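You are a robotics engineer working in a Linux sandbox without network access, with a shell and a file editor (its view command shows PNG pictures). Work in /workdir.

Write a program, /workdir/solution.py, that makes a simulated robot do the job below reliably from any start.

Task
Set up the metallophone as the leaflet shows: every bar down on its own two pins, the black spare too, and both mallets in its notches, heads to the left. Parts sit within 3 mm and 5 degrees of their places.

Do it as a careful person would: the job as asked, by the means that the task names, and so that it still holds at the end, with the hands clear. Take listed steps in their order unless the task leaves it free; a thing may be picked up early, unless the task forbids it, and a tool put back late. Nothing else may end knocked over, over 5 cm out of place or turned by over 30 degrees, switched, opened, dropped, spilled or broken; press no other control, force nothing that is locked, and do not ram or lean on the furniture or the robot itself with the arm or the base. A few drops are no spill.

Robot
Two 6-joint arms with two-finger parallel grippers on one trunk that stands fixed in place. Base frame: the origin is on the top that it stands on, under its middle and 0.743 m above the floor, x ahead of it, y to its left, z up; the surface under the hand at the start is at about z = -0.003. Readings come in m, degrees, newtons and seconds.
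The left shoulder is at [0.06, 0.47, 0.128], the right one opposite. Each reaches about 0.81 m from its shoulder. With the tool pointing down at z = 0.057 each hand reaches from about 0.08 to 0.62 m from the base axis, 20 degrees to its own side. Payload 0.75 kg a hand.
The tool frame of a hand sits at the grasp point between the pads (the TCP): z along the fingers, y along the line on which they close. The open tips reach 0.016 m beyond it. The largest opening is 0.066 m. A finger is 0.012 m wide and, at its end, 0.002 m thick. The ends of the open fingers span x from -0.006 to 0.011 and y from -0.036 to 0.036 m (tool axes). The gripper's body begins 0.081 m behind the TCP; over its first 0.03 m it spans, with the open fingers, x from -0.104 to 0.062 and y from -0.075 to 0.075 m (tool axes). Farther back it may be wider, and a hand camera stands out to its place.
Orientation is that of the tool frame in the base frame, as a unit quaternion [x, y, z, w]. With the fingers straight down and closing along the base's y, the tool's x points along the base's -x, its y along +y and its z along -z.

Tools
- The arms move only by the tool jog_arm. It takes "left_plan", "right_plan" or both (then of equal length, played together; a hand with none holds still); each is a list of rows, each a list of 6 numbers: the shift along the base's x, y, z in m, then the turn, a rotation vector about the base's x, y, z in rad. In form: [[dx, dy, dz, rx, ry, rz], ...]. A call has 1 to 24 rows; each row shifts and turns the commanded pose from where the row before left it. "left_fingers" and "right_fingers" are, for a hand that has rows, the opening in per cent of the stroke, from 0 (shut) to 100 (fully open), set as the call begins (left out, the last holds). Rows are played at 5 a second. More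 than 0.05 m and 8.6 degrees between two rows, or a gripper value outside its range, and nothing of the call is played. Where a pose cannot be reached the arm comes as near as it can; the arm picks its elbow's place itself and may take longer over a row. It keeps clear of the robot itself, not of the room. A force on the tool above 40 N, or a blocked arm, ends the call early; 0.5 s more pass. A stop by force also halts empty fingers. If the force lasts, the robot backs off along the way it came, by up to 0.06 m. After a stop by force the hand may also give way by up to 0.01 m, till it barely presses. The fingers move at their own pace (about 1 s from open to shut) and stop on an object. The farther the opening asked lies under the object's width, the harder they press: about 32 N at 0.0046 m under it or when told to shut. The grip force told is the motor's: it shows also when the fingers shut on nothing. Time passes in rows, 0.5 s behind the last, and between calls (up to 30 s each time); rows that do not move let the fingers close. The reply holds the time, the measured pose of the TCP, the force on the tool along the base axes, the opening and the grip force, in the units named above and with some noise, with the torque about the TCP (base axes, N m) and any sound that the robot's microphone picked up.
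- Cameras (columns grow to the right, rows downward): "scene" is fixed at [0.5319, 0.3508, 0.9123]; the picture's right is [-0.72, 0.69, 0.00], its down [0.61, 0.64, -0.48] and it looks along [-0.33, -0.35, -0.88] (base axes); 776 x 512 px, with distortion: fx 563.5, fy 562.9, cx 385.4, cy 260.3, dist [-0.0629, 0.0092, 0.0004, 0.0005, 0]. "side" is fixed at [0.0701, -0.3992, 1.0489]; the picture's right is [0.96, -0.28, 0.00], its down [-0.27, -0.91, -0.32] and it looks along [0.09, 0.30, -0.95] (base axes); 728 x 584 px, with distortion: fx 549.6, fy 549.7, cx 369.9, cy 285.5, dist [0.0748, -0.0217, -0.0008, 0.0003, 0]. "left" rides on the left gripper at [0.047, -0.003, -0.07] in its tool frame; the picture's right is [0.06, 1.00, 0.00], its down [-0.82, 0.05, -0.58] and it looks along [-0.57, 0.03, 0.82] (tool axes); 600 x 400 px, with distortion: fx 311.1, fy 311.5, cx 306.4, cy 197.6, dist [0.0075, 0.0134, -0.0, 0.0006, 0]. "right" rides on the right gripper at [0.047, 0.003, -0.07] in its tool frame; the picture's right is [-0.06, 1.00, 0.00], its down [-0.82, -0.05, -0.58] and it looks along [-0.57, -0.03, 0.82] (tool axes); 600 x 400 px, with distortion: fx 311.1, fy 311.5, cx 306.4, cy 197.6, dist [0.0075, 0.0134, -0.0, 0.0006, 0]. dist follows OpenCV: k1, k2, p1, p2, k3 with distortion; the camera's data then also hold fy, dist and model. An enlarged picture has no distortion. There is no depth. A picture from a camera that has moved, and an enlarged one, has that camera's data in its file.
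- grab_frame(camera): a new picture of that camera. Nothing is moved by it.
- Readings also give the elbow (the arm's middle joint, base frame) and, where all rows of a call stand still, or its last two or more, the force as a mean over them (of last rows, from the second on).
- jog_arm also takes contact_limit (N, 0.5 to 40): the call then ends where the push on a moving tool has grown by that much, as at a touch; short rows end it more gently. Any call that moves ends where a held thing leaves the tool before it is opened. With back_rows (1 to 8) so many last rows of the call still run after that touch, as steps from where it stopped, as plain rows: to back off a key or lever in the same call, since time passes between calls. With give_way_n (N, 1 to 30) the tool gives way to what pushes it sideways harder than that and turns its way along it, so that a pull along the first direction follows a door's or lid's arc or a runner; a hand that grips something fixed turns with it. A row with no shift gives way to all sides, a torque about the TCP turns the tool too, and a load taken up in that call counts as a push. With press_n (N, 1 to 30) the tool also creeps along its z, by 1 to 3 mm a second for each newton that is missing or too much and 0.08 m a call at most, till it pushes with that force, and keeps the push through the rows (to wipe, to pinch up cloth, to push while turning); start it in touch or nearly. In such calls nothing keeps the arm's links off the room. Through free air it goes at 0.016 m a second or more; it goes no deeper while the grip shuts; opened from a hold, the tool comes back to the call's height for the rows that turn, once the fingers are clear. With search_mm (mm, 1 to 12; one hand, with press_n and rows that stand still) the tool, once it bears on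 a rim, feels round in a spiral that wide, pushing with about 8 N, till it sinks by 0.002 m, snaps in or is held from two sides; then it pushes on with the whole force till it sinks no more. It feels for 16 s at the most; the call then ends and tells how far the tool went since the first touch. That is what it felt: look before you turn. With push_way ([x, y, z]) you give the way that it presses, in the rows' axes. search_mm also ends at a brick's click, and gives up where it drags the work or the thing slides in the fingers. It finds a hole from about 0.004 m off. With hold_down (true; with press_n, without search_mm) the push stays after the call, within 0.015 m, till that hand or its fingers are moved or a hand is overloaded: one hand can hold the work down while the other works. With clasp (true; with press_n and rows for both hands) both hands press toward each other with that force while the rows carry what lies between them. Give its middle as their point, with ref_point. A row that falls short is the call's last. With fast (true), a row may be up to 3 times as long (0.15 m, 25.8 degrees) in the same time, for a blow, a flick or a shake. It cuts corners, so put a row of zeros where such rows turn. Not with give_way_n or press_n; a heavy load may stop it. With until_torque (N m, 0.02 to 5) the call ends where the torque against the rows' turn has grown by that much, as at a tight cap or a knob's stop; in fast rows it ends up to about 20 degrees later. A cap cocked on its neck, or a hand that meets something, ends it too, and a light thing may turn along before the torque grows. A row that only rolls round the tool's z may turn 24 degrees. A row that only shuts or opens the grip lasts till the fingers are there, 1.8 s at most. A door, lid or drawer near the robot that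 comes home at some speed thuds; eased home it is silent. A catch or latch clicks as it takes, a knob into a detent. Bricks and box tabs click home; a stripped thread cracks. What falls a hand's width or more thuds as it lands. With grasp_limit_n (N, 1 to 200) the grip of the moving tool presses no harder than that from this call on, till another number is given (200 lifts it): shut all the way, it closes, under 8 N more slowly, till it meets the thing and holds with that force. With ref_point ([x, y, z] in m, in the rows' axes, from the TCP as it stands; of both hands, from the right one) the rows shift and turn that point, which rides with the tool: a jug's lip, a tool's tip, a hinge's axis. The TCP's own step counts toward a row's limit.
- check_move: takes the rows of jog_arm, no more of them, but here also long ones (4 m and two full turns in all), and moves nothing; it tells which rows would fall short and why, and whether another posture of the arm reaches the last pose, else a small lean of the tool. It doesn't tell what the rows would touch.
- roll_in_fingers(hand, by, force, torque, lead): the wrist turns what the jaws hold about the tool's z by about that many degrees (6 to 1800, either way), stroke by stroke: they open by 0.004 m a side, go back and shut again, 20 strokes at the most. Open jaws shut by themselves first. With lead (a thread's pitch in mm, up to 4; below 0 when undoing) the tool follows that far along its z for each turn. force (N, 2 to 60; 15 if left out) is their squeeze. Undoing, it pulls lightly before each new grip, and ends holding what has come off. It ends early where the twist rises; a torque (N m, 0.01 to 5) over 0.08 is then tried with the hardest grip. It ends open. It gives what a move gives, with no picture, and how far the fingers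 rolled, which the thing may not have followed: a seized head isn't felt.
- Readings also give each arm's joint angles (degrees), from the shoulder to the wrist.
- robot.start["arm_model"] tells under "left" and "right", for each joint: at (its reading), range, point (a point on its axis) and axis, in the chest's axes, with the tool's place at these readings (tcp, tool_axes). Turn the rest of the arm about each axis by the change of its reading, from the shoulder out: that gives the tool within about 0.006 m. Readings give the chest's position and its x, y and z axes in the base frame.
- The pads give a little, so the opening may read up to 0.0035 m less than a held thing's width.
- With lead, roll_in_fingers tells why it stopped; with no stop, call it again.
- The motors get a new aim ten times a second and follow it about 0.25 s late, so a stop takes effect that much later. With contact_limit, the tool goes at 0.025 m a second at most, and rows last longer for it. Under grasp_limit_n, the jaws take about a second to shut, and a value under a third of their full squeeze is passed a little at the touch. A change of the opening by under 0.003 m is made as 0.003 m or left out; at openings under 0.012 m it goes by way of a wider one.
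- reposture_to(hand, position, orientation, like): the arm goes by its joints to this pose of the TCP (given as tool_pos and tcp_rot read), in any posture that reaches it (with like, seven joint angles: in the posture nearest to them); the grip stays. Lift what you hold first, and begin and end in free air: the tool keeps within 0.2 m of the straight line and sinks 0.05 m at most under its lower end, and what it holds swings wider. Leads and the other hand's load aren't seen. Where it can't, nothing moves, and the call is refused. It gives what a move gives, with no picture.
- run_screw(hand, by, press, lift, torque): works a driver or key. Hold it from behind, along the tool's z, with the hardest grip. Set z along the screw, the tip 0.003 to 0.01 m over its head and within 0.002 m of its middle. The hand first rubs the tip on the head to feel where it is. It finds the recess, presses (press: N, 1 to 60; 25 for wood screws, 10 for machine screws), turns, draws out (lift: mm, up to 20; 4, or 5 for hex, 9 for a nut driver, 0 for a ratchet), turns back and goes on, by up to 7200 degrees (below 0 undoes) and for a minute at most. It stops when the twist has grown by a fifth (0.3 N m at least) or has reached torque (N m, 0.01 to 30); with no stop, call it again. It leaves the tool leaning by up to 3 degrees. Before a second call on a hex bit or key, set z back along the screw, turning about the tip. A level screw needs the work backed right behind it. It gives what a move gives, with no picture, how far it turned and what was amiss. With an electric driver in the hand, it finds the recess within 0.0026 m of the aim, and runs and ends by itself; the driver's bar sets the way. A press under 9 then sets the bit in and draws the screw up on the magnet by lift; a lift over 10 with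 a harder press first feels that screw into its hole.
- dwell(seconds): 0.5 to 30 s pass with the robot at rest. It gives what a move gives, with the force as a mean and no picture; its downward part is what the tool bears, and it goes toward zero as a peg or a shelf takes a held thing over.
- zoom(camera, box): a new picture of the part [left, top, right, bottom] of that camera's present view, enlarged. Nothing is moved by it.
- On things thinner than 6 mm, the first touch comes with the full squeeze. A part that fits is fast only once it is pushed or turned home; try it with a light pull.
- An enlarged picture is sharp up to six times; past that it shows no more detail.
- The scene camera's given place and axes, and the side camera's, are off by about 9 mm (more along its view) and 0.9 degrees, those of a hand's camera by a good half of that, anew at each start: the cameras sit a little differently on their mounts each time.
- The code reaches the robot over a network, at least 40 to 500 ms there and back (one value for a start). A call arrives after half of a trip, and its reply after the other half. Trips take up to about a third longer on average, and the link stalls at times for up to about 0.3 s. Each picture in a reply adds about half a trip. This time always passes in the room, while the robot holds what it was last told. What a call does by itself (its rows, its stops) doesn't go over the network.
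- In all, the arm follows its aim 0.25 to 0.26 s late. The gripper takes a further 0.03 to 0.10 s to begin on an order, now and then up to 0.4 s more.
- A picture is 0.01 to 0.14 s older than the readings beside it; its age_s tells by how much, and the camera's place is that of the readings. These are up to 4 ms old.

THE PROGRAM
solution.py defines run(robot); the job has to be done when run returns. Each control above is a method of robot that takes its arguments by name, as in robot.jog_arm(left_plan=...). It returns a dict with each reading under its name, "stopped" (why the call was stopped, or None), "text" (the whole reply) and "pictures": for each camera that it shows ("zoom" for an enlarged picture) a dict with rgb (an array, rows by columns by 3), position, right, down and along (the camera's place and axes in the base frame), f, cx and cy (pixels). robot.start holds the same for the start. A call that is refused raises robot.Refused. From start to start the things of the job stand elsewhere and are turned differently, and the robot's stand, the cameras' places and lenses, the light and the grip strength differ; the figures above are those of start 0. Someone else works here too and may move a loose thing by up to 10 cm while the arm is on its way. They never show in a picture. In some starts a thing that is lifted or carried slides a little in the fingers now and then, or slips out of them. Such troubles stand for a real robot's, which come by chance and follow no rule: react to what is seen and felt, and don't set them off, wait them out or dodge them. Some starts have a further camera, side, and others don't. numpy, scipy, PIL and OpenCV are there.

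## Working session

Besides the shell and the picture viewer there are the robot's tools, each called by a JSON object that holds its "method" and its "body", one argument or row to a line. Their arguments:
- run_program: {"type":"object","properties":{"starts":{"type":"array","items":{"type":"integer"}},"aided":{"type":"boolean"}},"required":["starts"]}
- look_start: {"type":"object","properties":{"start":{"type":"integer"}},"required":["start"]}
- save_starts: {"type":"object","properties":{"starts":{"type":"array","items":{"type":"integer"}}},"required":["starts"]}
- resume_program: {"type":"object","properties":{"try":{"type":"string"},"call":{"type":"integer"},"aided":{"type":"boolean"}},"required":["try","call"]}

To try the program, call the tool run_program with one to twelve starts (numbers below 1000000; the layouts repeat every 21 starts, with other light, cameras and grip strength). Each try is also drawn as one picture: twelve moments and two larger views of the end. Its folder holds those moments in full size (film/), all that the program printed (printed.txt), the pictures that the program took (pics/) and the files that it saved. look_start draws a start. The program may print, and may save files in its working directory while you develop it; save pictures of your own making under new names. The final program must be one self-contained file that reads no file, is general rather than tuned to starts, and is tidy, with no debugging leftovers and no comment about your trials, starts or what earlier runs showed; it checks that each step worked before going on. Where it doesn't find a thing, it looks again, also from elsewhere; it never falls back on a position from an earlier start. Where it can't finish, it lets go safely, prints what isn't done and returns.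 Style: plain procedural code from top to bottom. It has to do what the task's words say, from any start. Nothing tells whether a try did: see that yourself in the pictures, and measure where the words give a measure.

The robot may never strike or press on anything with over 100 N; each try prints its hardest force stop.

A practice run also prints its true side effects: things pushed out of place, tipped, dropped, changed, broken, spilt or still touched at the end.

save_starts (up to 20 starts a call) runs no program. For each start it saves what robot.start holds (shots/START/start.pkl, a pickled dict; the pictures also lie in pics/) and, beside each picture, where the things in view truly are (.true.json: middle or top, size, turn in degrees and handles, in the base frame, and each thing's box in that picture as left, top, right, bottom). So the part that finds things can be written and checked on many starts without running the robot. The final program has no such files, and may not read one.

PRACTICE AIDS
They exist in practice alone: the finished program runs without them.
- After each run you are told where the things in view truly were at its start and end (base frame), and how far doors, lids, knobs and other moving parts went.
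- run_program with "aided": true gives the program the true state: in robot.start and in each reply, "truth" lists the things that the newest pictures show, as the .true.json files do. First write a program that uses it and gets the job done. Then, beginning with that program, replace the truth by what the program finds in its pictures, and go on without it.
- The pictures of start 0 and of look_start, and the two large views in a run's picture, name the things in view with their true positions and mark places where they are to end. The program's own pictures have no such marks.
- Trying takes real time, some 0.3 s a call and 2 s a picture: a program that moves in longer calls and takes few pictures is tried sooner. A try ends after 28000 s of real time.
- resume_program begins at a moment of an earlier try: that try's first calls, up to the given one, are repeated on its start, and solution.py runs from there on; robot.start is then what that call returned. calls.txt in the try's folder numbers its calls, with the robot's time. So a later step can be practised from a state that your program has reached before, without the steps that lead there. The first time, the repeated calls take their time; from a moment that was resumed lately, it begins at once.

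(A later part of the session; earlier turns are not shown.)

```bash
cd /workdir && cat src/c_track.py
```

```text
# ---------------------------------------------------------------- fitting shapes to a picture

OPPONENT = np.array([[0.2, 0.2, 0.2], [0.707, -0.707, 0.0], [0.408, 0.408, -0.816]], np.float32)
PALER = np.float32(0.58 * np.eye(3) + 0.14)
BOX_EDGES = np.array([np.roll([[[0, 0, 1], [a, 0, 0], [0, b, 0]]], k, axis=2)[0]
                      for k in range(3) for a in (-1, 1) for b in (-1, 1)], float)


def tone(rgb):
    """Brightness and two hue axes; differences of these don't depend on exposure or colour cast."""
    return np.log(np.asarray(rgb, np.float32) + 14) @ OPPONENT.T


def view_of(picture):
    """A picture with its camera; pale holds the tones of its colours mixed with grey, in which grain shows less."""
    R = Rotation.from_matrix(np.array([picture['right'], picture['down'], picture['along']]).T).as_matrix()
    rgb = np.asarray(picture['rgb'], np.float32)
    return SimpleNamespace(T=pose(picture['position'], R), rgb=rgb, tone=tone(rgb), pale=tone(rgb @ PALER),
                           f=np.array([picture['f'], picture.get('fy', picture['f'])]),
                           centre=np.array([picture['cx'], picture['cy']]),
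                           dist=np.array(picture.get('dist', np.zeros(5))), size=np.array(rgb.shape[1::-1]),
                           hidden=np.zeros(rgb.shape[:2], np.uint8))


def project(view, points):
    """Pixels of points given in the camera's axes."""
    depth = np.maximum(points[..., 2], 0.005)
    x, y = np.clip(points[..., 0] / depth, -2, 2), np.clip(points[..., 1] / depth, -2, 2)
    k1, k2, p1, p2, k3, fx, fy, cx, cy = np.r_[view.dist, view.f, view.centre].tolist()
    r2 = np.minimum(x * x + y * y, 2.0)
    gain = 1 + r2 * (k1 + r2 * (k2 + r2 * k3)) + 2 * (p1 * y + p2 * x)
    return np.stack([(x * gain + p2 * r2) * fx + cx, (y * gain + p1 * r2) * fy + cy], -1)


def sample(image, pixels):
    """An image's values at an array of pixels with two or more dimensions."""
    grid = pixels.reshape(pixels.shape[0], -1, 2).astype(np.float32)
    values = cv2.remap(image, grid, None, cv2.INTER_LINEAR, borderMode=cv2.BORDER_REPLICATE)
    return values.reshape(pixels.shape[:-1] + image.shape[2:])


def in_sight(view, pixels, margin=3):
    (width, height), x, y = view.size, pixels[..., 0], pixels[..., 1]
    inside = (x > margin) & (y > margin) & (x < width - 1 - margin) & (y < height - 1 - margin)
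    return inside & (view.hidden[(y * inside + 0.5).astype(int), (x * inside + 0.5).astype(int)] == 0)


def outline(s):
    """The edges of a solid given in the camera's axes: rows of start, end, outward way, and whether it is a crease."""
    if s.kind == 'box':
        along, one, two = (BOX_EDGES[:, k] @ s.A.T for k in range(3))
        middle = s.c + one + two
        normals = [unit(BOX_EDGES[:, k] @ np.linalg.inv(s.A)) for k in (1, 2)]
        front = [dot(n, unit(middle)) < -0.02 for n in normals]
        out = np.where(front[0][:, None], two, one)
        keep = front[0] | front[1]
        return (middle - along)[keep], (middle + along)[keep], unit(out)[keep], (front[0] & front[1])[keep]
    radius, axis = norm(s.A[:, 0]), s.A[:, 2]
    if s.kind == 'line':
        return (s.c - axis)[None], (s.c + axis)[None], unit(s.A.T[:1]), np.zeros(1, bool)
    if s.kind == 'rod':
        across = unit(np.cross(axis, s.c))
        out = np.array([across, -across])
        return s.c - axis + out * radius, s.c + axis + out * radius * s.taper, out, np.zeros(2, bool)
    if s.kind == 'ball':
        a = unit(np.cross(s.c, [0.3, 1, 0]))
        b = unit(np.cross(s.c, a))
        radius /= np.sqrt(max(1 - (radius / norm(s.c)) ** 2, 0.1))
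    else:
        a, b = unit(s.A[:, 0]), unit(s.A[:, 1])
    angle = np.linspace(0, 2 * np.pi, 17)[:, None]
    ring = np.cos(angle) * a + np.sin(angle) * b
    out = unit(ring[1:] + ring[:-1]) * (1 if s.kind == 'ball' else -1)
    ring = s.c + ring * radius * 1.015
    start, end = ring[:-1], ring[1:]
    if s.kind == 'hole':
        lower = (start + end) / 2 - axis
        shows = norm(lower * (s.c @ axis / (lower @ axis))[:, None] - s.c) < 0.75 * radius
        start, end, out = np.r_[start, start[shows] - axis], np.r_[end, end[shows] - axis], np.r_[out, out[shows]]
    return start, end, out, np.zeros(len(out), bool)


def first_hit(solids, rays, skip):
    """For rays from the camera: the solid that each meets first (-1 for none), and at what multiple of its length."""
    best, which = np.full(len(rays), np.inf), np.full(len(rays), -1)
    for k, s in enumerate(solids):
        if s.kind in ('hole', 'line'):
            continue
        B = np.linalg.inv(s.A * ([0.85, 0.85, 1] if s.kind == 'rod' else 0.8 if s.kind == 'ball' else 1))
        origin, way = -B @ s.c[:, None], B @ rays.T + 1e-12
        a, b = (-1 - origin) / way, (1 - origin) / way
        near, far = np.minimum(a, b).max(0), np.maximum(a, b).min(0)
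        hit = (near < far) & (near > 0) & (near < best) & (skip != k)
        for hole in solids[k + 1:k + 3]:
            if hole.kind == 'hole':
                hit[hit] = norm(rays[hit] * near[hit, None] - hole.c) > norm(hole.A[:, 0])
        best[hit], which[hit] = near[hit], k
    return which, best


def edge_points(view, T, shape, others, ground):
    """Points on the visible edges of a shape at T (camera's axes), with the change of tone expected across each."""
    solids = placed(shape, T) + list(others)
    rows = []
    for k, s in enumerate(solids[:len(shape)]):
        if s.trust > 0 and not (s.kind == 'hole' and s.A[:, 2] @ s.c > 0):
            edges = outline(s)
            rows.append(np.c_[edges + (np.full(len(edges[0]), k),)])
    rows = np.concatenate(rows)
    start, end = rows[:, 0:3], rows[:, 3:6]
    span = norm(end - start) * view.f[0] / np.maximum((start[:, 2] + end[:, 2]) / 2, 0.06) / 5
    count = np.clip(np.round(span), 1, 150).astype(int)
    index = np.repeat(np.arange(len(rows)), count)
    share = (np.arange(len(index)) - np.repeat(np.cumsum(count) - count, count) + 0.5) / count[index]
    points = start[index] + share[:, None] * (end - start)[index]
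    pixels = project(view, points)
    keep = in_sight(view, pixels) & (points[:, 2] > 0.02)
    points, pixels, index = points[keep], pixels[keep], index[keep]
    along, out, crease, owner = unit(end - start)[index], rows[index, 6:9], rows[index, 9] > 0, rows[index, 10].astype(int)
    tangent = project(view, points + along * MM) - pixels
    normal = unit(tangent[:, ::-1] * [1, -1])
    normal *= np.sign(np.sum(normal * (project(view, points + out * MM) - pixels), 1) + 1e-12)[:, None]
    step = np.c_[normal * points[:, 2:] / view.f * 1.5, np.zeros(len(points))]
    is_hole = np.array([s.kind == 'hole' for s in solids])[owner]
    skip = np.where(is_hole, np.where(np.array([s.kind == 'box' for s in solids])[owner - 1], owner - 1, owner - 2), owner)
    _, inner = first_hit(solids, points - step, skip)
    behind, outer = first_hit(solids, points + step, skip)
    tones = tone([COLOURS[s.colour] for s in solids] + [COLOURS[ground]])
    change = tones[behind] - tones[owner]
    free = is_hole | np.array([s.colour == 'stick' for s in solids])[owner]
    glossy = np.array([s.colour in GLOSSY for s in solids])[owner]
    plain = ~free & (crease | (norm(change) < 0.05))
    weight = np.array([s.trust for s in solids])[owner] * np.clip(span / count, 0.2, 1)[index]
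    slack = 1 - 1.5 * MM / norm(points)
    keep = (inner > slack) & (outer > 1 - 4 * MM / norm(points)) & (norm(tangent) > 0.15 * view.f[0] * MM / points[:, 2])
    keep &= ~plain | (np.array([s.colour == 'wood' for s in solids])[owner])
    change[plain] = [1, 0, 0]
    return SimpleNamespace(points=points[keep], pixels=pixels[keep], normal=normal[keep], change=unit(change[keep]),
                           plain=plain[keep], anyhow=np.float32(np.where(free, 0.8, 0.5 * glossy)[keep]),
                           long=norm(end - start)[index][keep] > 0.05, weight=(weight * np.where(plain, 0.4, 1))[keep], owner=owner[keep])


def some_of(edges, chosen):
    return SimpleNamespace(**{key: value[chosen] for key, value in vars(edges).items()})


def agreement(steps, edges):
    """How well tone steps (points, ..., 3) match those expected; a crease may step either way, some edges anyhow."""
    shape = (-1,) + (1,) * (steps.ndim - 2)
    size, along = norm(steps), dot(steps, edges.change.reshape(shape + (3,)))
    along = np.where(edges.plain.reshape(shape), np.abs(along), np.maximum(along, 0))
    return np.maximum(edges.anyhow.reshape(shape) * size, along * along / (size + 1e-6))


def find_edges(view, edges, reach):
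    """For each edge point: how far along its normal the matching edge lies in the picture, and how clear it is.

    Tones tell which edge it is; the plain pixel values tell where, since blur doesn't shift their steepest place.
    """
    offsets = np.arange(-reach - 2, reach + 2.01, 0.5)
    line = edges.pixels[:, None] + offsets[:, None] * edges.normal[:, None]
    side = edges.normal[:, None, ::-1] * [1, -1]
    profile = sum(sample(view.rgb, line + k * side) for k in (-1.5, -0.5, 0.5, 1.5)) / 4
    profile = (profile[:, :-2] + profile[:, 1:-1] + profile[:, 2:]) / 3
    steps = tone(profile[:, 4:]) - tone(profile[:, :-4])
    match, offsets = agreement(steps, edges), offsets[3:-3]
    steep = match * norm(profile[:, 4:] - profile[:, :-4]) / (norm(steps) + 1e-6)
    peak = (steep[:, 1:-1] >= steep[:, 2:]) & (steep[:, 1:-1] > steep[:, :-2])
    merit = peak * np.sqrt(match[:, 1:-1]) * np.exp(-0.5 * (offsets[1:-1] / reach) ** 2)
    at, row = merit.argmax(1) + 1, np.arange(len(match))
    before, top, after = steep[row, at - 1], steep[row, at], steep[row, at + 1]
    fine = np.clip(0.25 * (before - after) / np.minimum(before - 2 * top + after, -1e-9), -0.25, 0.25)
    return offsets[at] + fine, np.clip((match[row, at] - 0.015) / 0.06, 0, 1) * (merit.max(1) > 0)


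def edge_slopes(view, T, edges):
    """How far each edge point goes along its normal (pixels) for a twist of the shape in its own axes."""
    x, y, z = edges.points.T
    n = edges.normal * view.f
    pull = np.c_[n[:, 0] / z, n[:, 1] / z, -(n[:, 0] * x + n[:, 1] * y) / z ** 2] @ T[:3, :3]
    return np.c_[pull, np.cross(moved(inv(T), edges.points), pull)]


def search_pose(view, T, cov, edges, widest):
    """Tries many poses around T, narrowing in on the one at which the picture supports these edges best."""
    if len(edges.points) < 8:
        return T
    random = np.random.default_rng(0)
    edges = some_of(edges, random.permutation(len(edges.points))[:260])
    local = moved(inv(T), edges.points)
    pivot = pose(local.mean(0))
    prior = carry(inv(pivot)) @ cov @ carry(inv(pivot)).T
    slopes, local, stiff = edge_slopes(view, T @ pivot, edges), local - local.mean(0), np.linalg.inv(prior)
    trials = random.multivariate_normal(np.zeros(6), prior * 1.5, min(900000 // len(local), 9000))
    trials[0] = 0
    blur = np.clip(np.sqrt(np.mean(np.sum(slopes @ prior * slopes, 1))) / 4, 1.2, widest)
    while True:
        soft = cv2.GaussianBlur(view.tone, (0, 0), blur * 0.7)
        R = T[:3, :3] @ turn(trials[:, 3:])
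        points = (local @ R.reshape(-1, 3).T).reshape(len(local), -1, 3) + moved(T @ pivot, trials[:, :3])
        pixels, step = project(view, np.float32(points)), np.float32(edges.normal[:, None] * blur)
        match = agreement(sample(soft, pixels + step) - sample(soft, pixels - step), edges)
        match = np.where(in_sight(view, pixels, 0), match / (match + 0.1), 0.15)
        score = edges.weight @ match / edges.weight.sum() - 0.002 * np.sum(trials @ stiff * trials, 1)
        best = trials[np.argsort(-score)[:30]]
        if blur < 1.2:
            return T @ pivot @ twist(best[0]) @ inv(pivot)
        blur *= 0.7
        near = np.linalg.inv(slopes.T @ slopes / len(slopes) / (1.5 * blur) ** 2 + stiff * 4)
        trials = np.r_[best, np.repeat(best, 30, 0) + random.multivariate_normal(np.zeros(6), near, 900)]


def refine_pose(view, T, T0, cov, edges_at):
    """Draws a shape from T onto the nearest edges. support is the share of them that show, off the way from T0 in sigmas."""
    stiff = np.linalg.inv(cov)
    for reach in (4.0, 3.0, 2.0, 2.0):
        edges = edges_at(T)
        if len(edges.points) < 8:
            return SimpleNamespace(T=T0, support=0.0, count=0, off=0.0)
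        gap, clear = find_edges(view, edges, reach)
        slopes, so_far, d = edge_slopes(view, T, edges), twist_of(inv(T0) @ T), np.zeros(6)
        for _ in range(4):
            weight = edges.weight * clear / (1 + ((gap - slopes @ d) / (0.3 * reach)) ** 2) ** 2
            d = np.linalg.solve((slopes.T * weight) @ slopes + stiff, (slopes.T * weight) @ gap - stiff @ so_far)
        T = T @ twist(d)
    good, firm, so_far = clear * (np.abs(gap - slopes @ d) < 1.2), edges.weight * ~edges.plain, twist_of(inv(T0) @ T)
    return SimpleNamespace(T=T, support=firm @ good / (firm.sum() + 1e-9), count=firm @ good, edges=edges, good=good,
                           off=np.sqrt(so_far @ stiff @ so_far), lines=slopes[edges.long])


def merit_of(fit):
    return fit.support - 0.002 * fit.off ** 2


def fit_pose(view, T0, shape, cov, others=(), ground='table'):
    """Fits a shape expected at T0 (camera's axes) with covariance cov (its own axes) to the edges in a picture.

    A second search keeps the long edges where the first one has put them and looks for the small features alone.
    """
    def edges_at(T):
        return edge_points(view, T, shape, others, ground)

    first = refine_pose(view, search_pose(view, T0, cov, edges_at(T0), 5.0), T0, cov, edges_at)
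    if first.count < 8:
        return first
    held = first.lines.T @ first.lines / max(len(first.lines), 1) / 0.8 ** 2
    left = np.linalg.inv(held + np.linalg.inv(cov))
    T = T0 @ twist(left @ held @ twist_of(inv(T0) @ first.T))
    edges = edges_at(T)
    second = refine_pose(view, search_pose(view, T, left * 1.5, some_of(edges, ~edges.long), 2.4), T0, cov, edges_at)
    return max(first, second, key=merit_of)


def hide_fingers(view, mount, width):
    """Marks the part of a hand's picture that its fingers and their carriages cover."""
    view.hidden[:] = 0
    for side in (-1, 1):
        outer, inner = FINGER[1] + 2.2 * (FINGER[0] - FINGER[1]), FINGER[3] + 1.8 * (FINGER[4] - FINGER[3])
        finger = np.vstack([outer, FINGER[1:4], inner])
        carriage = np.array([(x, y, z) for x, z in ((27, -41), (0, -55), (22, -55)) for y in (8, 60)]) * MM
        for points in (finger, carriage):
            pixels = project(view, moved(inv(mount), (points + (0, width / 2, 0)) * (1, side, 1)))
            cv2.fillConvexPoly(view.hidden, cv2.convexHull(np.round(pixels).astype(np.int32)), 1)
    view.hidden = cv2.dilate(view.hidden, np.ones((9, 9), np.uint8))
```

```bash
cd /workdir && cat src/d_arm.py
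```

```text
# ---------------------------------------------------------------- the arms

STROKE, TIP = 0.066, np.array([0.0025, 0.0, 0.016])
LINK, WRIST, FOLDED, REACH, ELBOW_ROOM = 0.303, 0.2, 0.172, 0.592, 0.028
DOWN = np.diag([-1.0, 1.0, -1.0])
TRAVEL, MIDDLE = 0.088, 0.3
POSTS = [(15, 0.32, 0.25, 24), (35, 0.22, 0.25, 28), (78, 0.24, 0.25, 28), (52, 0.41, 0.25, 18)]


class Setback(Exception):
    """A step didn't work out; the job goes on from what is then seen."""


def make_arm(robot, name):
    """offset is what the true joint angles have more than the read ones; side is where each joint is in its play."""
    model, start = robot.start['arm_model'][name], robot.start
    live = [k for k, (low, high) in enumerate(model['range']) if high > low]
    chest = pose(start['chest position'], np.array(start['chest axes']).T)
    home = pose(model['tcp'], Rotation.from_matrix(np.array(model['tool_axes']).T).as_matrix())
    arm = SimpleNamespace(robot=robot, name=name, live=live, zero=np.radians(model['at'])[live], home=chest @ home,
                          limits=np.radians(model['range'])[live], points=moved(chest, model['point'])[live],
                          axes=unit(np.array(model['axis'])[live] @ chest[:3, :3].T), offset=np.zeros(6),
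                          side=np.zeros(6), held=None, grip=None, move=None, parked=False, adrift=True, finger_fits=[],
                          posts=list(POSTS))
    note_readings(arm, start)
    arm.mount = arm.told_mount = inv(tool_pose(arm)) @ view_of(start['pictures'][name]).T
    return arm


def note_readings(arm, reply):
    read = pose(reply[arm.name + '_tool_pos'], Rotation.from_quat(reply[arm.name + '_tcp_rot']).as_matrix())
    arm.joints = solve_joints(arm, read, np.radians(reply[arm.name + '_joint angles'])[arm.live])
    arm.width = reply[arm.name + '_gripper_width']


def tool_at(arm, joints):
    """The tool's pose at these joint angles, and how it shifts and turns with each of them."""
    T, axes, points = np.eye(4), [], []
    for axis, point, angle in zip(arm.axes, arm.points, joints - arm.zero):
        axes.append(T[:3, :3] @ axis)
        points.append(moved(T, point))
        R = cv2.Rodrigues(axis * angle)[0]
        T = T @ pose(point - R @ point, R)
    T = T @ arm.home
    return T, np.r_[np.cross(axes, T[:3, 3] - points).T, np.transpose(axes)]


def tool_pose(arm):
    return tool_at(arm, arm.joints + arm.offset)[0]


def step_between(A, B):
    """The shift and the turn, both in the base's axes, that lead from one pose to another."""
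    return np.r_[B[:3, 3] - A[:3, 3], turn_of(B @ inv(A))]


def solve_joints(arm, T, joints):
    """The joint angles near the given ones that bring the tool nearest to T."""
    for _ in range(30):
        here, J = tool_at(arm, joints)
        miss = step_between(here, T)
        if norm(miss) < 1e-5:
            break
        change = np.linalg.solve(J.T @ J + 1e-5 * np.eye(6), J.T @ miss)
        joints = joints + change / max(1, np.abs(change).max() / 0.4)
    return joints


def wrist_of(arm, T):
    """The way from the shoulder to the wrist, for one tool pose or an array of them."""
    return T[..., :3, 3] - WRIST * T[..., :3, 2] - arm.points[1]


def stretch(arm, T):
    return norm(wrist_of(arm, T))


def elbow_out(arm, T):
    """How far the elbow of a folded arm swings out beyond the robot's side, where a wall may be."""
    wrist = wrist_of(arm, T)
    slope = np.arcsin(unit(wrist)[..., 2]) + np.arccos(np.minimum(norm(wrist) / (2 * LINK), 1))
    return LINK * np.minimum(np.cos(slope), 0) * unit(wrist[..., :2])[..., 1] * np.sign(arm.points[1, 1])


def within_limits(arm, joints, margin):
    return np.all((joints > arm.limits[:, 0] + margin) & (joints < arm.limits[:, 1] - margin))


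def joints_for(arm, T, margin=2 * DEG):
    """The joint readings that put the tool at T with the elbow up, or None."""
    if not FOLDED < stretch(arm, T) < REACH + 5 * MM:
        return None
    x, y, _ = wrist_of(arm, T)
    joints = np.r_[np.arctan2(y, x) * arm.axes[0, 2], np.radians([15, 75, 0, 90, 0])]
    joints[5] = yaw_of(inv(tool_at(arm, joints)[0]) @ T) * (arm.axes[5] @ arm.home[:3, 2])
    joints = wrap(solve_joints(arm, T, joints) - arm.offset)
    return joints if within_limits(arm, joints, margin) else None


def jog(arm, rows, opening=None):
    order = {arm.name + '_plan': [[float(v) for v in row] for row in rows]}
    if opening is not None:
        order[arm.name + '_fingers'] = float(np.clip(100 * opening / STROKE, 0, 100))
    reply = arm.robot.jog_arm(**order)
    note_readings(arm, reply)
    arm.parked = False
    if reply['stopped']:
        arm.side = np.zeros(6)
        raise Setback('the %s arm was stopped: %s' % (arm.name, reply['stopped']))


def play_and_sag(arm, joints):
    """How far friction makes each joint trail its command, and how far the arm's weight bends it."""
    lever = norm((tool_at(arm, joints)[0][:3, 3] - arm.points[1])[:2])
    return np.radians([0.33, 0.33 + 0.85 * lever, 0.4, 0.18, 0.18, 0.33]), np.radians([0, 1.7 * lever, 0.6, 0, 0, 0])


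def aim_for(arm, joints, side):
    """The command that leaves the joints at these angles when they bear on this side of their play."""
    play, sag = play_and_sag(arm, joints)
    return joints + play * side - sag


def line(arm, start, end, bow=0.0, turn_midway=False):
    """Tool poses along a line from one joint command to another; the line may bow along x."""
    first, last = (tool_at(arm, aim)[0][:3, 3] for aim in (start, end))
    poses = []
    for u in np.linspace(0, 1, 25):
        shares = np.r_[[u] * 5, np.clip(3 * u - 1, 0, 1) if turn_midway else u]
        position = first + u * (last - first) + (4 * u * (1 - u) * bow, 0, 0)
        poses.append(pose(position, tool_at(arm, start + shares * (end - start))[0][:3, :3]))
    return poses


def rows_along(poses, pace, least=2):
    """Rows that lead along some poses, easing in and out; pace is their mean length."""
    steps = np.array([step_between(a, b) for a, b in zip(poses, poses[1:])])
    way = np.r_[0, np.cumsum(np.maximum(norm(steps[:, :3]) / pace, norm(steps[:, 3:]) / (5 * DEG)) + 1e-9)]
    t = np.linspace(0, 1, max(least, int(np.ceil(way[-1]))) + 1)
    stops = []
    for at in np.interp(t * t * (3 - 2 * t) * way[-1], way, np.arange(len(way))):
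        k = min(int(at), len(steps) - 1)
        stops.append(pose(poses[k][:3, 3] + (at - k) * steps[k, :3], turn((at - k) * steps[k, 3:]) @ poses[k][:3, :3]))
    return [step_between(a, b) for a, b in zip(stops, stops[1:])]


def play_rows(arm, rows, settle, opening=None):
    rows = rows + [np.zeros(6)] * settle
    first = (len(rows) - 1) % 24 + 1
    jog(arm, rows[:first], opening)
    for k in range(first, len(rows), 24):
        jog(arm, rows[k:k + 24])


def take_up(arm, side):
    """Rows that bring the joints to bear on one side of their play without moving them."""
    if np.abs(side - arm.side).max() < 0.05:
        return []
    return rows_along(line(arm, aim_for(arm, arm.joints, arm.side), aim_for(arm, arm.joints, side)), 0.02, 3)


def joints_near(arm, T):
    goal = solve_joints(arm, T, arm.joints + arm.offset) - arm.offset
    if stretch(arm, T) > REACH + 8 * MM or not within_limits(arm, goal, 0):
        raise Setback('the %s arm is at the end of its reach' % arm.name)
    return goal


def go(arm, T, pace=0.012, settle=4):
    """A short straight move of the tool; a joint is not reversed for a trifle."""
    start, change = arm.joints, joints_near(arm, T) - arm.joints
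    change[(change * arm.side <= 0) & (np.abs(change) < 0.12 * DEG)] = 0
    side = np.where(change == 0, arm.side, np.sign(change))
    rows = rows_along(line(arm, aim_for(arm, start, side), aim_for(arm, start + change, side)), pace)
    play_rows(arm, take_up(arm, side) + rows, settle)
    arm.side = side


def come_down(arm, T, gain=1.0):
    """An exact move: its last stretch is straight down, and on it the joints bear on the same side every time."""
    goal = joints_near(arm, T)
    fall = goal - solve_joints(arm, shifted(T, UP * 8 * MM), goal + arm.offset) + arm.offset
    goal, side = arm.joints + gain * (goal - arm.joints), np.where(np.abs(fall) > 0.05 * DEG, np.sign(fall), 1.0)
    aims = [aim_for(arm, arm.joints, arm.side), aim_for(arm, goal - fall - 0.15 * DEG * side, -side),
            aim_for(arm, goal - fall, side), aim_for(arm, goal, side)]
    rows = [row for a, b, least in zip(aims, aims[1:], (4, 2, 5)) for row in rows_along(line(arm, a, b), 0.012, least)]
    play_rows(arm, rows, 4)
    arm.side = side


def lowest_point(arm, T):
    tip = moved(T, TIP)[2]
    return tip if arm.held is None else min(tip, moved(T @ arm.grip, arm.held.ends)[:, 2].min() - arm.held.belly)


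def lifted(arm, T, height=TRAVEL, like=()):
    """A tool pose raised till the hand and its load are at a height.

    It gives way to or from the shoulder, so that the arm is no more stretched or folded than is safe or than at some poses.
    """
    reach = max([REACH + 4 * MM] + [stretch(arm, other) for other in like])
    room = max([ELBOW_ROOM + 6 * MM] + [elbow_out(arm, other) for other in like or [T]])
    T = shifted(T, UP * max(height - lowest_point(arm, T), 0))
    outward = unit(wrist_of(arm, T) * [1, 1, 0]) * MM
    while stretch(arm, T) > reach and T[2, 3] < arm.points[1, 2] + 0.3:
        T = shifted(T, -outward)
    while elbow_out(arm, T) > room:
        T = shifted(T, outward)
    return T


def rise(arm, height=TRAVEL, settle=0):
    here = tool_pose(arm)
    if lowest_point(arm, here) < height - 0.012:
        go(arm, lifted(arm, here, height), 0.015, settle=settle)


def travel(arm, T, settle=4):
    """Takes the tool over the things to T, clear of what stands around the table's middle.

    Empty fingers are opened on the way, and a mallet is turned midway.
    """
    goal = joints_for(arm, T)
    if goal is None:
        raise Setback('the %s arm does not reach there' % arm.name)
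    rise(arm)
    side = np.where(np.abs(goal - arm.joints) > 0.1 * DEG, np.sign(goal - arm.joints), arm.side)
    a, b = tool_pose(arm)[:3, 3], T[:3, 3]
    unwieldy = arm.held is not None and not arm.held.is_bar and abs(goal[5] - arm.joints[5]) > 30 * DEG
    bow = (MIDDLE - (a[0] + b[0]) / 2) * np.clip((abs(a[1] - b[1]) - 0.1) / 0.3 + unwieldy, 0, 0.6)
    aim = aim_for(arm, goal, side)
    poses = line(arm, aim_for(arm, arm.joints, arm.side), aim, bow, unwieldy)
    floor = min(lowest_point(arm, poses[0]), lowest_point(arm, poses[-1]))
    humps = 0.04 * unwieldy * np.sin(np.linspace(0, np.pi, len(poses)))
    poses = [lifted(arm, stop, floor + hump, (poses[0], poses[-1])) for stop, hump in zip(poses, humps)]
    play_rows(arm, rows_along(poses, 0.03), settle, None if arm.held else STROKE)
    play, sag = play_and_sag(arm, goal)
    arm.side = np.clip((aim + sag - arm.joints) / play, -1, 1)
    if norm(step_between(tool_pose(arm), T)[:3]) > 0.04:
        raise Setback('the %s arm did not get there' % arm.name)


def stance(arm, azimuth, radius, height, lean=0):
    """The tool at a distance from the shoulder, its camera looking outward; azimuth (inward) and lean are in degrees."""
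    way = -np.sign(arm.points[1, 1]) * azimuth * DEG
    x, y, _ = arm.points[1] + radius * np.array([np.cos(way), np.sin(way), 0])
    return pose((x, y, height), turn(UP * way) @ turn((0, lean * DEG, 0)) @ DOWN)


def park(arm):
    if not arm.parked:
        travel(arm, stance(arm, 7, 0.27, 0.22), 0)
        arm.parked = True


def look(arm):
    """A picture from the hand, placed where the camera is believed to be."""
    view = view_of(arm.robot.grab_frame(camera=arm.name)['pictures'][arm.name])
    arm.joints = solve_joints(arm, view.T @ inv(arm.told_mount), arm.joints)
    view.T = tool_pose(arm) @ arm.mount
    hide_fingers(view, arm.mount, arm.width if arm.held is None else arm.held.width - MM)
    return view
```

```bash
cd /workdir && cat src/e_find.py
```

```text
# ---------------------------------------------------------------- finding the things in a picture

HUES = {'red': 3, 'orange': 24, 'yellow': 47, 'green': 120, 'teal': 183, 'blue': 224, 'purple': 268}
TABLE = np.array([[-0.15, -0.68], [0.78, 0.68]])


def top_view(view, tones, area, height, step):
    """A level plane as seen from above: three channels of tone and one that is 1 where the picture shows it."""
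    x, y = (np.arange(low, high, step) for low, high in np.transpose(area))
    points = moved(inv(view.T), np.stack(np.broadcast_arrays(x[None], y[:, None], height), -1)).astype(np.float32)
    pixels = project(view, points)
    seen = in_sight(view, pixels) & (points[..., 2] > 0.4 * norm(points))
    image = np.dstack([sample(cv2.GaussianBlur(tones, (0, 0), 0.6), pixels), seen.astype(np.float32)])
    return SimpleNamespace(image=image, corner=np.asarray(area[0]), step=step, height=height)


def strips(top, centres, yaws, across, along):
    """The top view on a grid (mm) about each of many places; the axes are place, along, across, channel."""
    side, way = np.c_[np.cos(yaws), np.sin(yaws)], np.c_[-np.sin(yaws), np.cos(yaws)]
    offsets = way[:, None, None] * np.reshape(along, (-1, 1, 1)) + side[:, None, None] * np.reshape(across, (-1, 1))
    return sample(top.image, (centres[:, None, None] + offsets * MM - top.corner) / top.step)


def apart(places, scores, distance, count):
    """Indices of the best places that lie at least some distance from each other."""
    order, kept = np.argsort(-scores), []
    while len(order) and len(kept) < count:
        kept.append(order[0])
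        order = order[norm(places[order] - places[order[0]]) > distance]
    return np.array(kept, int)


def bar_signs(top, centres, yaws, along):
    """Row by row along supposed bars: both sides show, an end shows, a hole or letter shows; and the tone there."""
    grid = strips(top, centres, yaws, (-17, -13, -7.2, 0, 7.2, 13, 17), along)
    far_left, near_left, left, middle, right, near_right, far_right = np.moveaxis(grid[..., :3], 2, 0)
    sides = np.minimum(np.maximum(norm(left - near_left), norm(left - far_left)),
                       np.maximum(norm(right - near_right), norm(right - far_right))) - norm(left - right)
    end = np.minimum(*(norm(np.roll(line, 2, 1) - np.roll(line, -2, 1)) for line in (left, right))) - 0.04
    peak = (end.clip(0) / cv2.dilate(end.clip(0.01), np.ones((1, 7), np.uint8))) ** 2
    inside = (left + right) / 2
    spot = norm(middle - inside) - norm(left - right) / 2 - 0.03
    signs = np.stack([np.clip(sides / 0.15, 0, 1), np.clip(end / 0.15, 0, 1) * peak, np.clip(spot / 0.1, 0, 1)], -1)
    seen = grid[:, :, 1:-1, 3].min(2) > 0.99
    return np.where(seen[..., None], signs, np.float32([0.45, 0.05, 0.05])), inside, seen


def bar_pattern(length, along):
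    """Weights of those signs for a bar of this length (mm)."""
    reach = np.abs(along)
    ends, holes, letter = np.abs(reach - length / 2), np.abs(reach - NODE * length), reach < 5
    bare = (reach < length / 2 - 6) & (reach > 10)
    parts = [(0, 0.4, reach < length / 2), (0, -0.1, (reach > length / 2 + 3) & (ends < 14)), (1, 0.3, ends < 1.6),
             (1, -0.8, bare), (2, 0.2, holes < 1.6), (2, 0.15, letter), (2, -0.4, bare & (holes > 6))]
    weights = np.zeros((len(along), 3), np.float32)
    for channel, weight, rows in parts:
        weights[:, channel] += weight * rows / rows.sum()
    return weights


def colour_misfit(tones, colour, white):
    """0 where a pale tone is that of a bar of this colour, rising to 1 where it can't be."""
    rgb = ((np.exp(tones @ np.linalg.inv(OPPONENT.T)) - 14) @ np.linalg.inv(PALER)).clip(1) / white
    hue, strength, bright = cv2.cvtColor(rgb[None].astype(np.float32), cv2.COLOR_RGB2HSV)[0].T
    if colour == 'black':
        return np.clip((strength - 0.3) / 0.25, 0, 1) + np.clip((bright - 0.6) / 0.3, 0, 1)
    off = np.abs((hue - HUES[colour] + 180) % 360 - 180) / (7 if HUES[colour] < 60 else 13)
    return np.clip(0.08 * off ** 2, 0, 1) + np.clip((0.3 - strength) / 0.15, 0, 1)


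def white_of(view):
    """The colour of the light, taken from the pale parts of a picture."""
    pixels = view.rgb[::4, ::4].reshape(-1, 3).astype(float) + 1
    pale = pixels[pixels.min(1) >= np.percentile(pixels.min(1), 88)].mean(0)
    return pale.mean() * (pale / pale.mean()) ** 0.5


def letter_way(view, T, bar):
    """Above 0 if the bar's letter stands as T has it, below 0 if it stands on its head, 0 if it can't be read."""
    x, y = np.meshgrid(np.arange(-8, 8.1, 0.5), np.arange(9, -9.1, -0.5))
    pixels = project(view, moved(inv(view.T) @ T, np.stack([x, y, x * 0 + BAR_THICK / 2], -1) * MM))
    patch = sample(view.pale, pixels)
    ink = norm(patch - np.median(patch[[0, -1]], (0, 1)))
    if not in_sight(view, pixels[4:-4, 4:-4]).all() or ink.max() < 0.1:
        return 0.0
    drawn = cv2.putText(np.zeros((120, 220), np.uint8), bar.letter, (15, 100), cv2.FONT_HERSHEY_SIMPLEX, 3.5, 255, 13)
    crops = []
    for image in (ink, drawn):
        left, high, wide, tall = cv2.boundingRect((image > 0.5 * image.max()).astype(np.uint8))
        crop = cv2.resize(image[high:high + tall, left:left + wide].astype(np.float32), (12, 12), interpolation=cv2.INTER_AREA)
        crops.append((crop - crop[::-1, ::-1]).ravel())
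    return float(unit(crops[0]) @ unit(crops[1]))


def find_bars(view, area, bars, height):
    """Where each of these bars seems to lie within an area of the table: a list of (bar, pose, score)."""
    top = top_view(view, view.pale, area, height, 1.25 * MM)
    smooth = cv2.GaussianBlur(top.image[..., :3], (0, 0), 0.8)
    dx, dy = (cv2.Sobel(smooth, cv2.CV_32F, *order) / 8 for order in ((1, 0), (0, 1)))
    twice = [cv2.GaussianBlur(part.sum(2), (0, 0), 3) for part in (2 * dx * dy, dx * dx - dy * dy)]
    edges = cv2.Canny(np.int16(dx * 1000), np.int16(dy * 1000), 15, 30, L2gradient=True)
    at = np.argwhere((edges > 0) & (top.image[..., 3] > 0))
    if len(at) < 30:
        return []
    row, column = at[np.random.default_rng(0).permutation(len(at))[:min(len(at) // 2, 15000)]].T
    yaws = np.tile(np.arctan2(*twice)[row, column] / 2, 2)
    centres = np.tile(np.c_[column, row] * top.step + top.corner, (2, 1))
    centres += np.c_[np.cos(yaws), np.sin(yaws)] * np.repeat([1, -1], len(row))[:, None] * BAR_WIDTH / 2 * MM
    signs, inside, seen = bar_signs(top, centres, yaws, np.linspace(-33, 33, 10))
    white, tones = white_of(view), np.median(inside, 1)
    uneven = np.median(norm(inside - tones[:, None]), 1)
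    best = []
    for colour in {bar.colour for bar in bars}:
        merit = signs[..., 0].mean(1) - 4 * uneven - colour_misfit(tones, colour, white) - 0.3 * (1 - seen.mean(1))
        best += [k for k in apart(centres, merit, 0.018, 14) if merit[k] > 0.1]
    if not best:
        return []
    best = np.unique(best)
    shift, swing = (part.ravel() for part in np.meshgrid(np.array([-1.5, 0, 1.5]) * MM, np.arange(-4, 4.1, 1.6) * DEG))
    yaws = (yaws[best, None] + swing).ravel()
    centres = np.repeat(centres[best], len(shift), 0) + np.c_[np.cos(yaws), np.sin(yaws)] * np.tile(shift, len(best))[:, None]
    along = np.arange(-170, 170.1, 1.25)
    signs, inside, seen = bar_signs(top, centres, yaws, along)
    found = []
    for bar in bars:
        middles = along[np.abs(along) < min(bar.length / MM / 2, 70)]
        patterns = np.array([bar_pattern(bar.length / MM, along - middle).ravel() for middle in middles])
        scores = signs.reshape(len(signs), -1) @ patterns.T
        middle = middles[scores.argmax(1)]
        rows = np.rint((middle[:, None] + np.linspace(-0.43, 0.43, 14) * bar.length / MM - along[0]) / 1.25).astype(int)
        rows = (np.arange(len(rows))[:, None], rows)
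        tones = np.ma.median(np.ma.masked_array(inside[rows], np.repeat(~seen[rows][..., None], 3, 2)), 1).filled(0)
        scores = scores.max(1) - 0.5 * colour_misfit(tones, bar.colour, white)
        places = centres + np.c_[-np.sin(yaws), np.cos(yaws)] * middle[:, None] * MM
        for k in apart(places, scores, 0.02, 2):
            found.append((bar, flat(*places[k], height - BAR_THICK / 2 * MM, yaws[k]), scores[k]))
    return best_claims(found, 0.015)


def best_claims(found, distance):
    """Of (thing, pose, score) entries, the best choice that has no thing twice and no two things in one place."""
    places, things, claims = [], [], {}
    for thing, T, score in sorted(found, key=lambda entry: -entry[2]):
        if score > 0.3:
            near = [k for k, (other, place) in enumerate(places) if gap_between(T, other, place) < distance]
            places += [] if near else [(thing, T)]
            things += [] if thing.name in things else [thing.name]
            claims.setdefault((near[0] if near else len(places) - 1, things.index(thing.name)), (thing, T, score))
    worth = np.zeros((len(places), len(things)))
    for key, (_, _, score) in claims.items():
        worth[key] = score - 0.3
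    return [claims[key] for key in zip(*linear_sum_assignment(-worth)) if key in claims]


def gap_between(T, other, place):
    """How far a pose is from the core of a thing that lies at some place."""
    x, y, _ = moved(inv(place), T[:3, 3])
    return np.hypot(x, max(abs(y) - 0.3 * other.length, 0) if other.is_bar else y)


def find_mallets(view, area, mallets, height):
    """Where mallets seem to lie, each a blue ball with a stick on it: a list of (mallet, pose, score)."""
    top, blueness = top_view(view, view.tone, area, height, 1.25 * MM), np.float32([0, -0.25, -1])
    blue = np.clip(top.image[..., :3] @ blueness, -0.15, 0.3) * top.image[..., 3]
    blob = cv2.GaussianBlur(blue, (0, 0), 5) - cv2.GaussianBlur(blue, (0, 0), 10)
    peaks = np.argwhere((blob == cv2.dilate(blob, np.ones((11, 11), np.uint8))) & (blob > 0.05))
    found, yaws = [], np.arange(0, 360, 0.75) * DEG
    circle = np.c_[np.cos(yaws), np.sin(yaws), 0 * yaws][::12]
    for row, column in peaks[np.argsort(-blob[tuple(peaks.T)])[:16]]:
        centre = np.array([column, row]) * top.step + top.corner
        head = moved(inv(view.T), [*centre, height])
        facing = circle @ turn(np.cross(UP, unit(head))).T
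        rings = sample(view.tone, project(view, head + np.reshape([3, 7, 15, 19], (4, 1, 1)) * MM * facing))
        rings = np.clip(rings @ blueness / 0.15, 0, 1).mean(1)
        roundness = rings[:2].mean() - rings[2:].mean()
        if roundness < 0.6:
            continue
        grid = strips(top, np.tile(centre, (len(yaws), 1)), yaws, np.arange(-10, 10.1, 2), np.arange(22, 225, 7))
        line = grid[:, :, 3:8, :3]
        one, two = line - grid[:, :, 0:5, :3], line - grid[:, :, 6:11, :3]
        ridge = np.clip(np.sqrt(np.sum(one * two, -1).clip(0)) / 0.08, 0, 1)
        ridge *= (norm(line - np.median(line, 1, keepdims=True)) < 0.2) & (line[..., 2] > 0.15)
        ridge *= line[..., 0] > np.percentile(view.tone[::4, ::4, 0], 90) - 0.35
        merit = np.where(grid[:, :, 3:8, 3] > 0.99, ridge, 0.35).mean(1)
        k, shift = np.unravel_index(merit.argmax(), merit.shape)
        T = flat(*centre, height, yaws[k]) @ pose(((shift - 2) * MM, 0, 0))
        found += [(mallet, T, merit[k, shift] * min(1, roundness + 0.1)) for mallet in mallets]
    return best_claims(found, 0.012)


def find_frame(view, area, shape):
    """The frame's pose and the fit that backs it, or None."""
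    step, size, redness = 2.5 * MM, 180, np.float32([-0.15, 1, -0.4])
    top = top_view(view, view.tone, np.add(area, [[-size / 2 * step], [size / 2 * step]]), FELT * MM, step)

    def detail(image):
        return np.clip(cv2.GaussianBlur(image, (0, 0), 1) - cv2.GaussianBlur(image, (0, 0), 4), -0.1, 0.1)

    drawn = np.full((size, size), tone(COLOURS['wood']) @ redness, np.float32)
    for s in sorted((s for s in shape if s.kind == 'box'), key=lambda s: s.c[2]):
        corners = (s.c + np.array([(1, 1, 1), (1, -1, 1), (-1, -1, 1), (-1, 1, 1)]) @ s.A.T)[:, :2] / step + size / 2
        cv2.fillConvexPoly(drawn, np.int32(corners * 16), float(tone(COLOURS[s.colour]) @ redness), shift=4)
    seen = cv2.erode(top.image[..., 3], np.ones((5, 5), np.uint8))
    image, drawn, places, scores = detail(top.image[..., :3] @ redness) * seen, detail(drawn), [], []
    for yaw in np.arange(0, 360, 2.5):
        pattern = cv2.warpAffine(drawn, cv2.getRotationMatrix2D((size / 2, size / 2), -yaw, 1), (size, size))
        _, score, _, at = cv2.minMaxLoc(cv2.matchTemplate(image, pattern, cv2.TM_CCORR))
        places.append([*(np.add(at, size / 2) * step + top.corner), 0.1 * np.cos(yaw * DEG), 0.1 * np.sin(yaw * DEG)])
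        scores.append(score)
    places, fits = np.array(places), []
    for x, y, cos, sin in places[apart(places, np.array(scores), 0.012, 4)]:
        T = flat(x, y, 0, np.arctan2(sin, cos))
        fits.append(fit_pose(view, inv(view.T) @ T, shape, doubt([9, 3, 5], [1.5, 1.5, 1.2], pose((0, 0.027, 0.04)))))
    fit = max(fits, key=lambda fit: fit.support * fit.count)
    return fit if fit.support > 0.5 and fit.count > 40 else None
```

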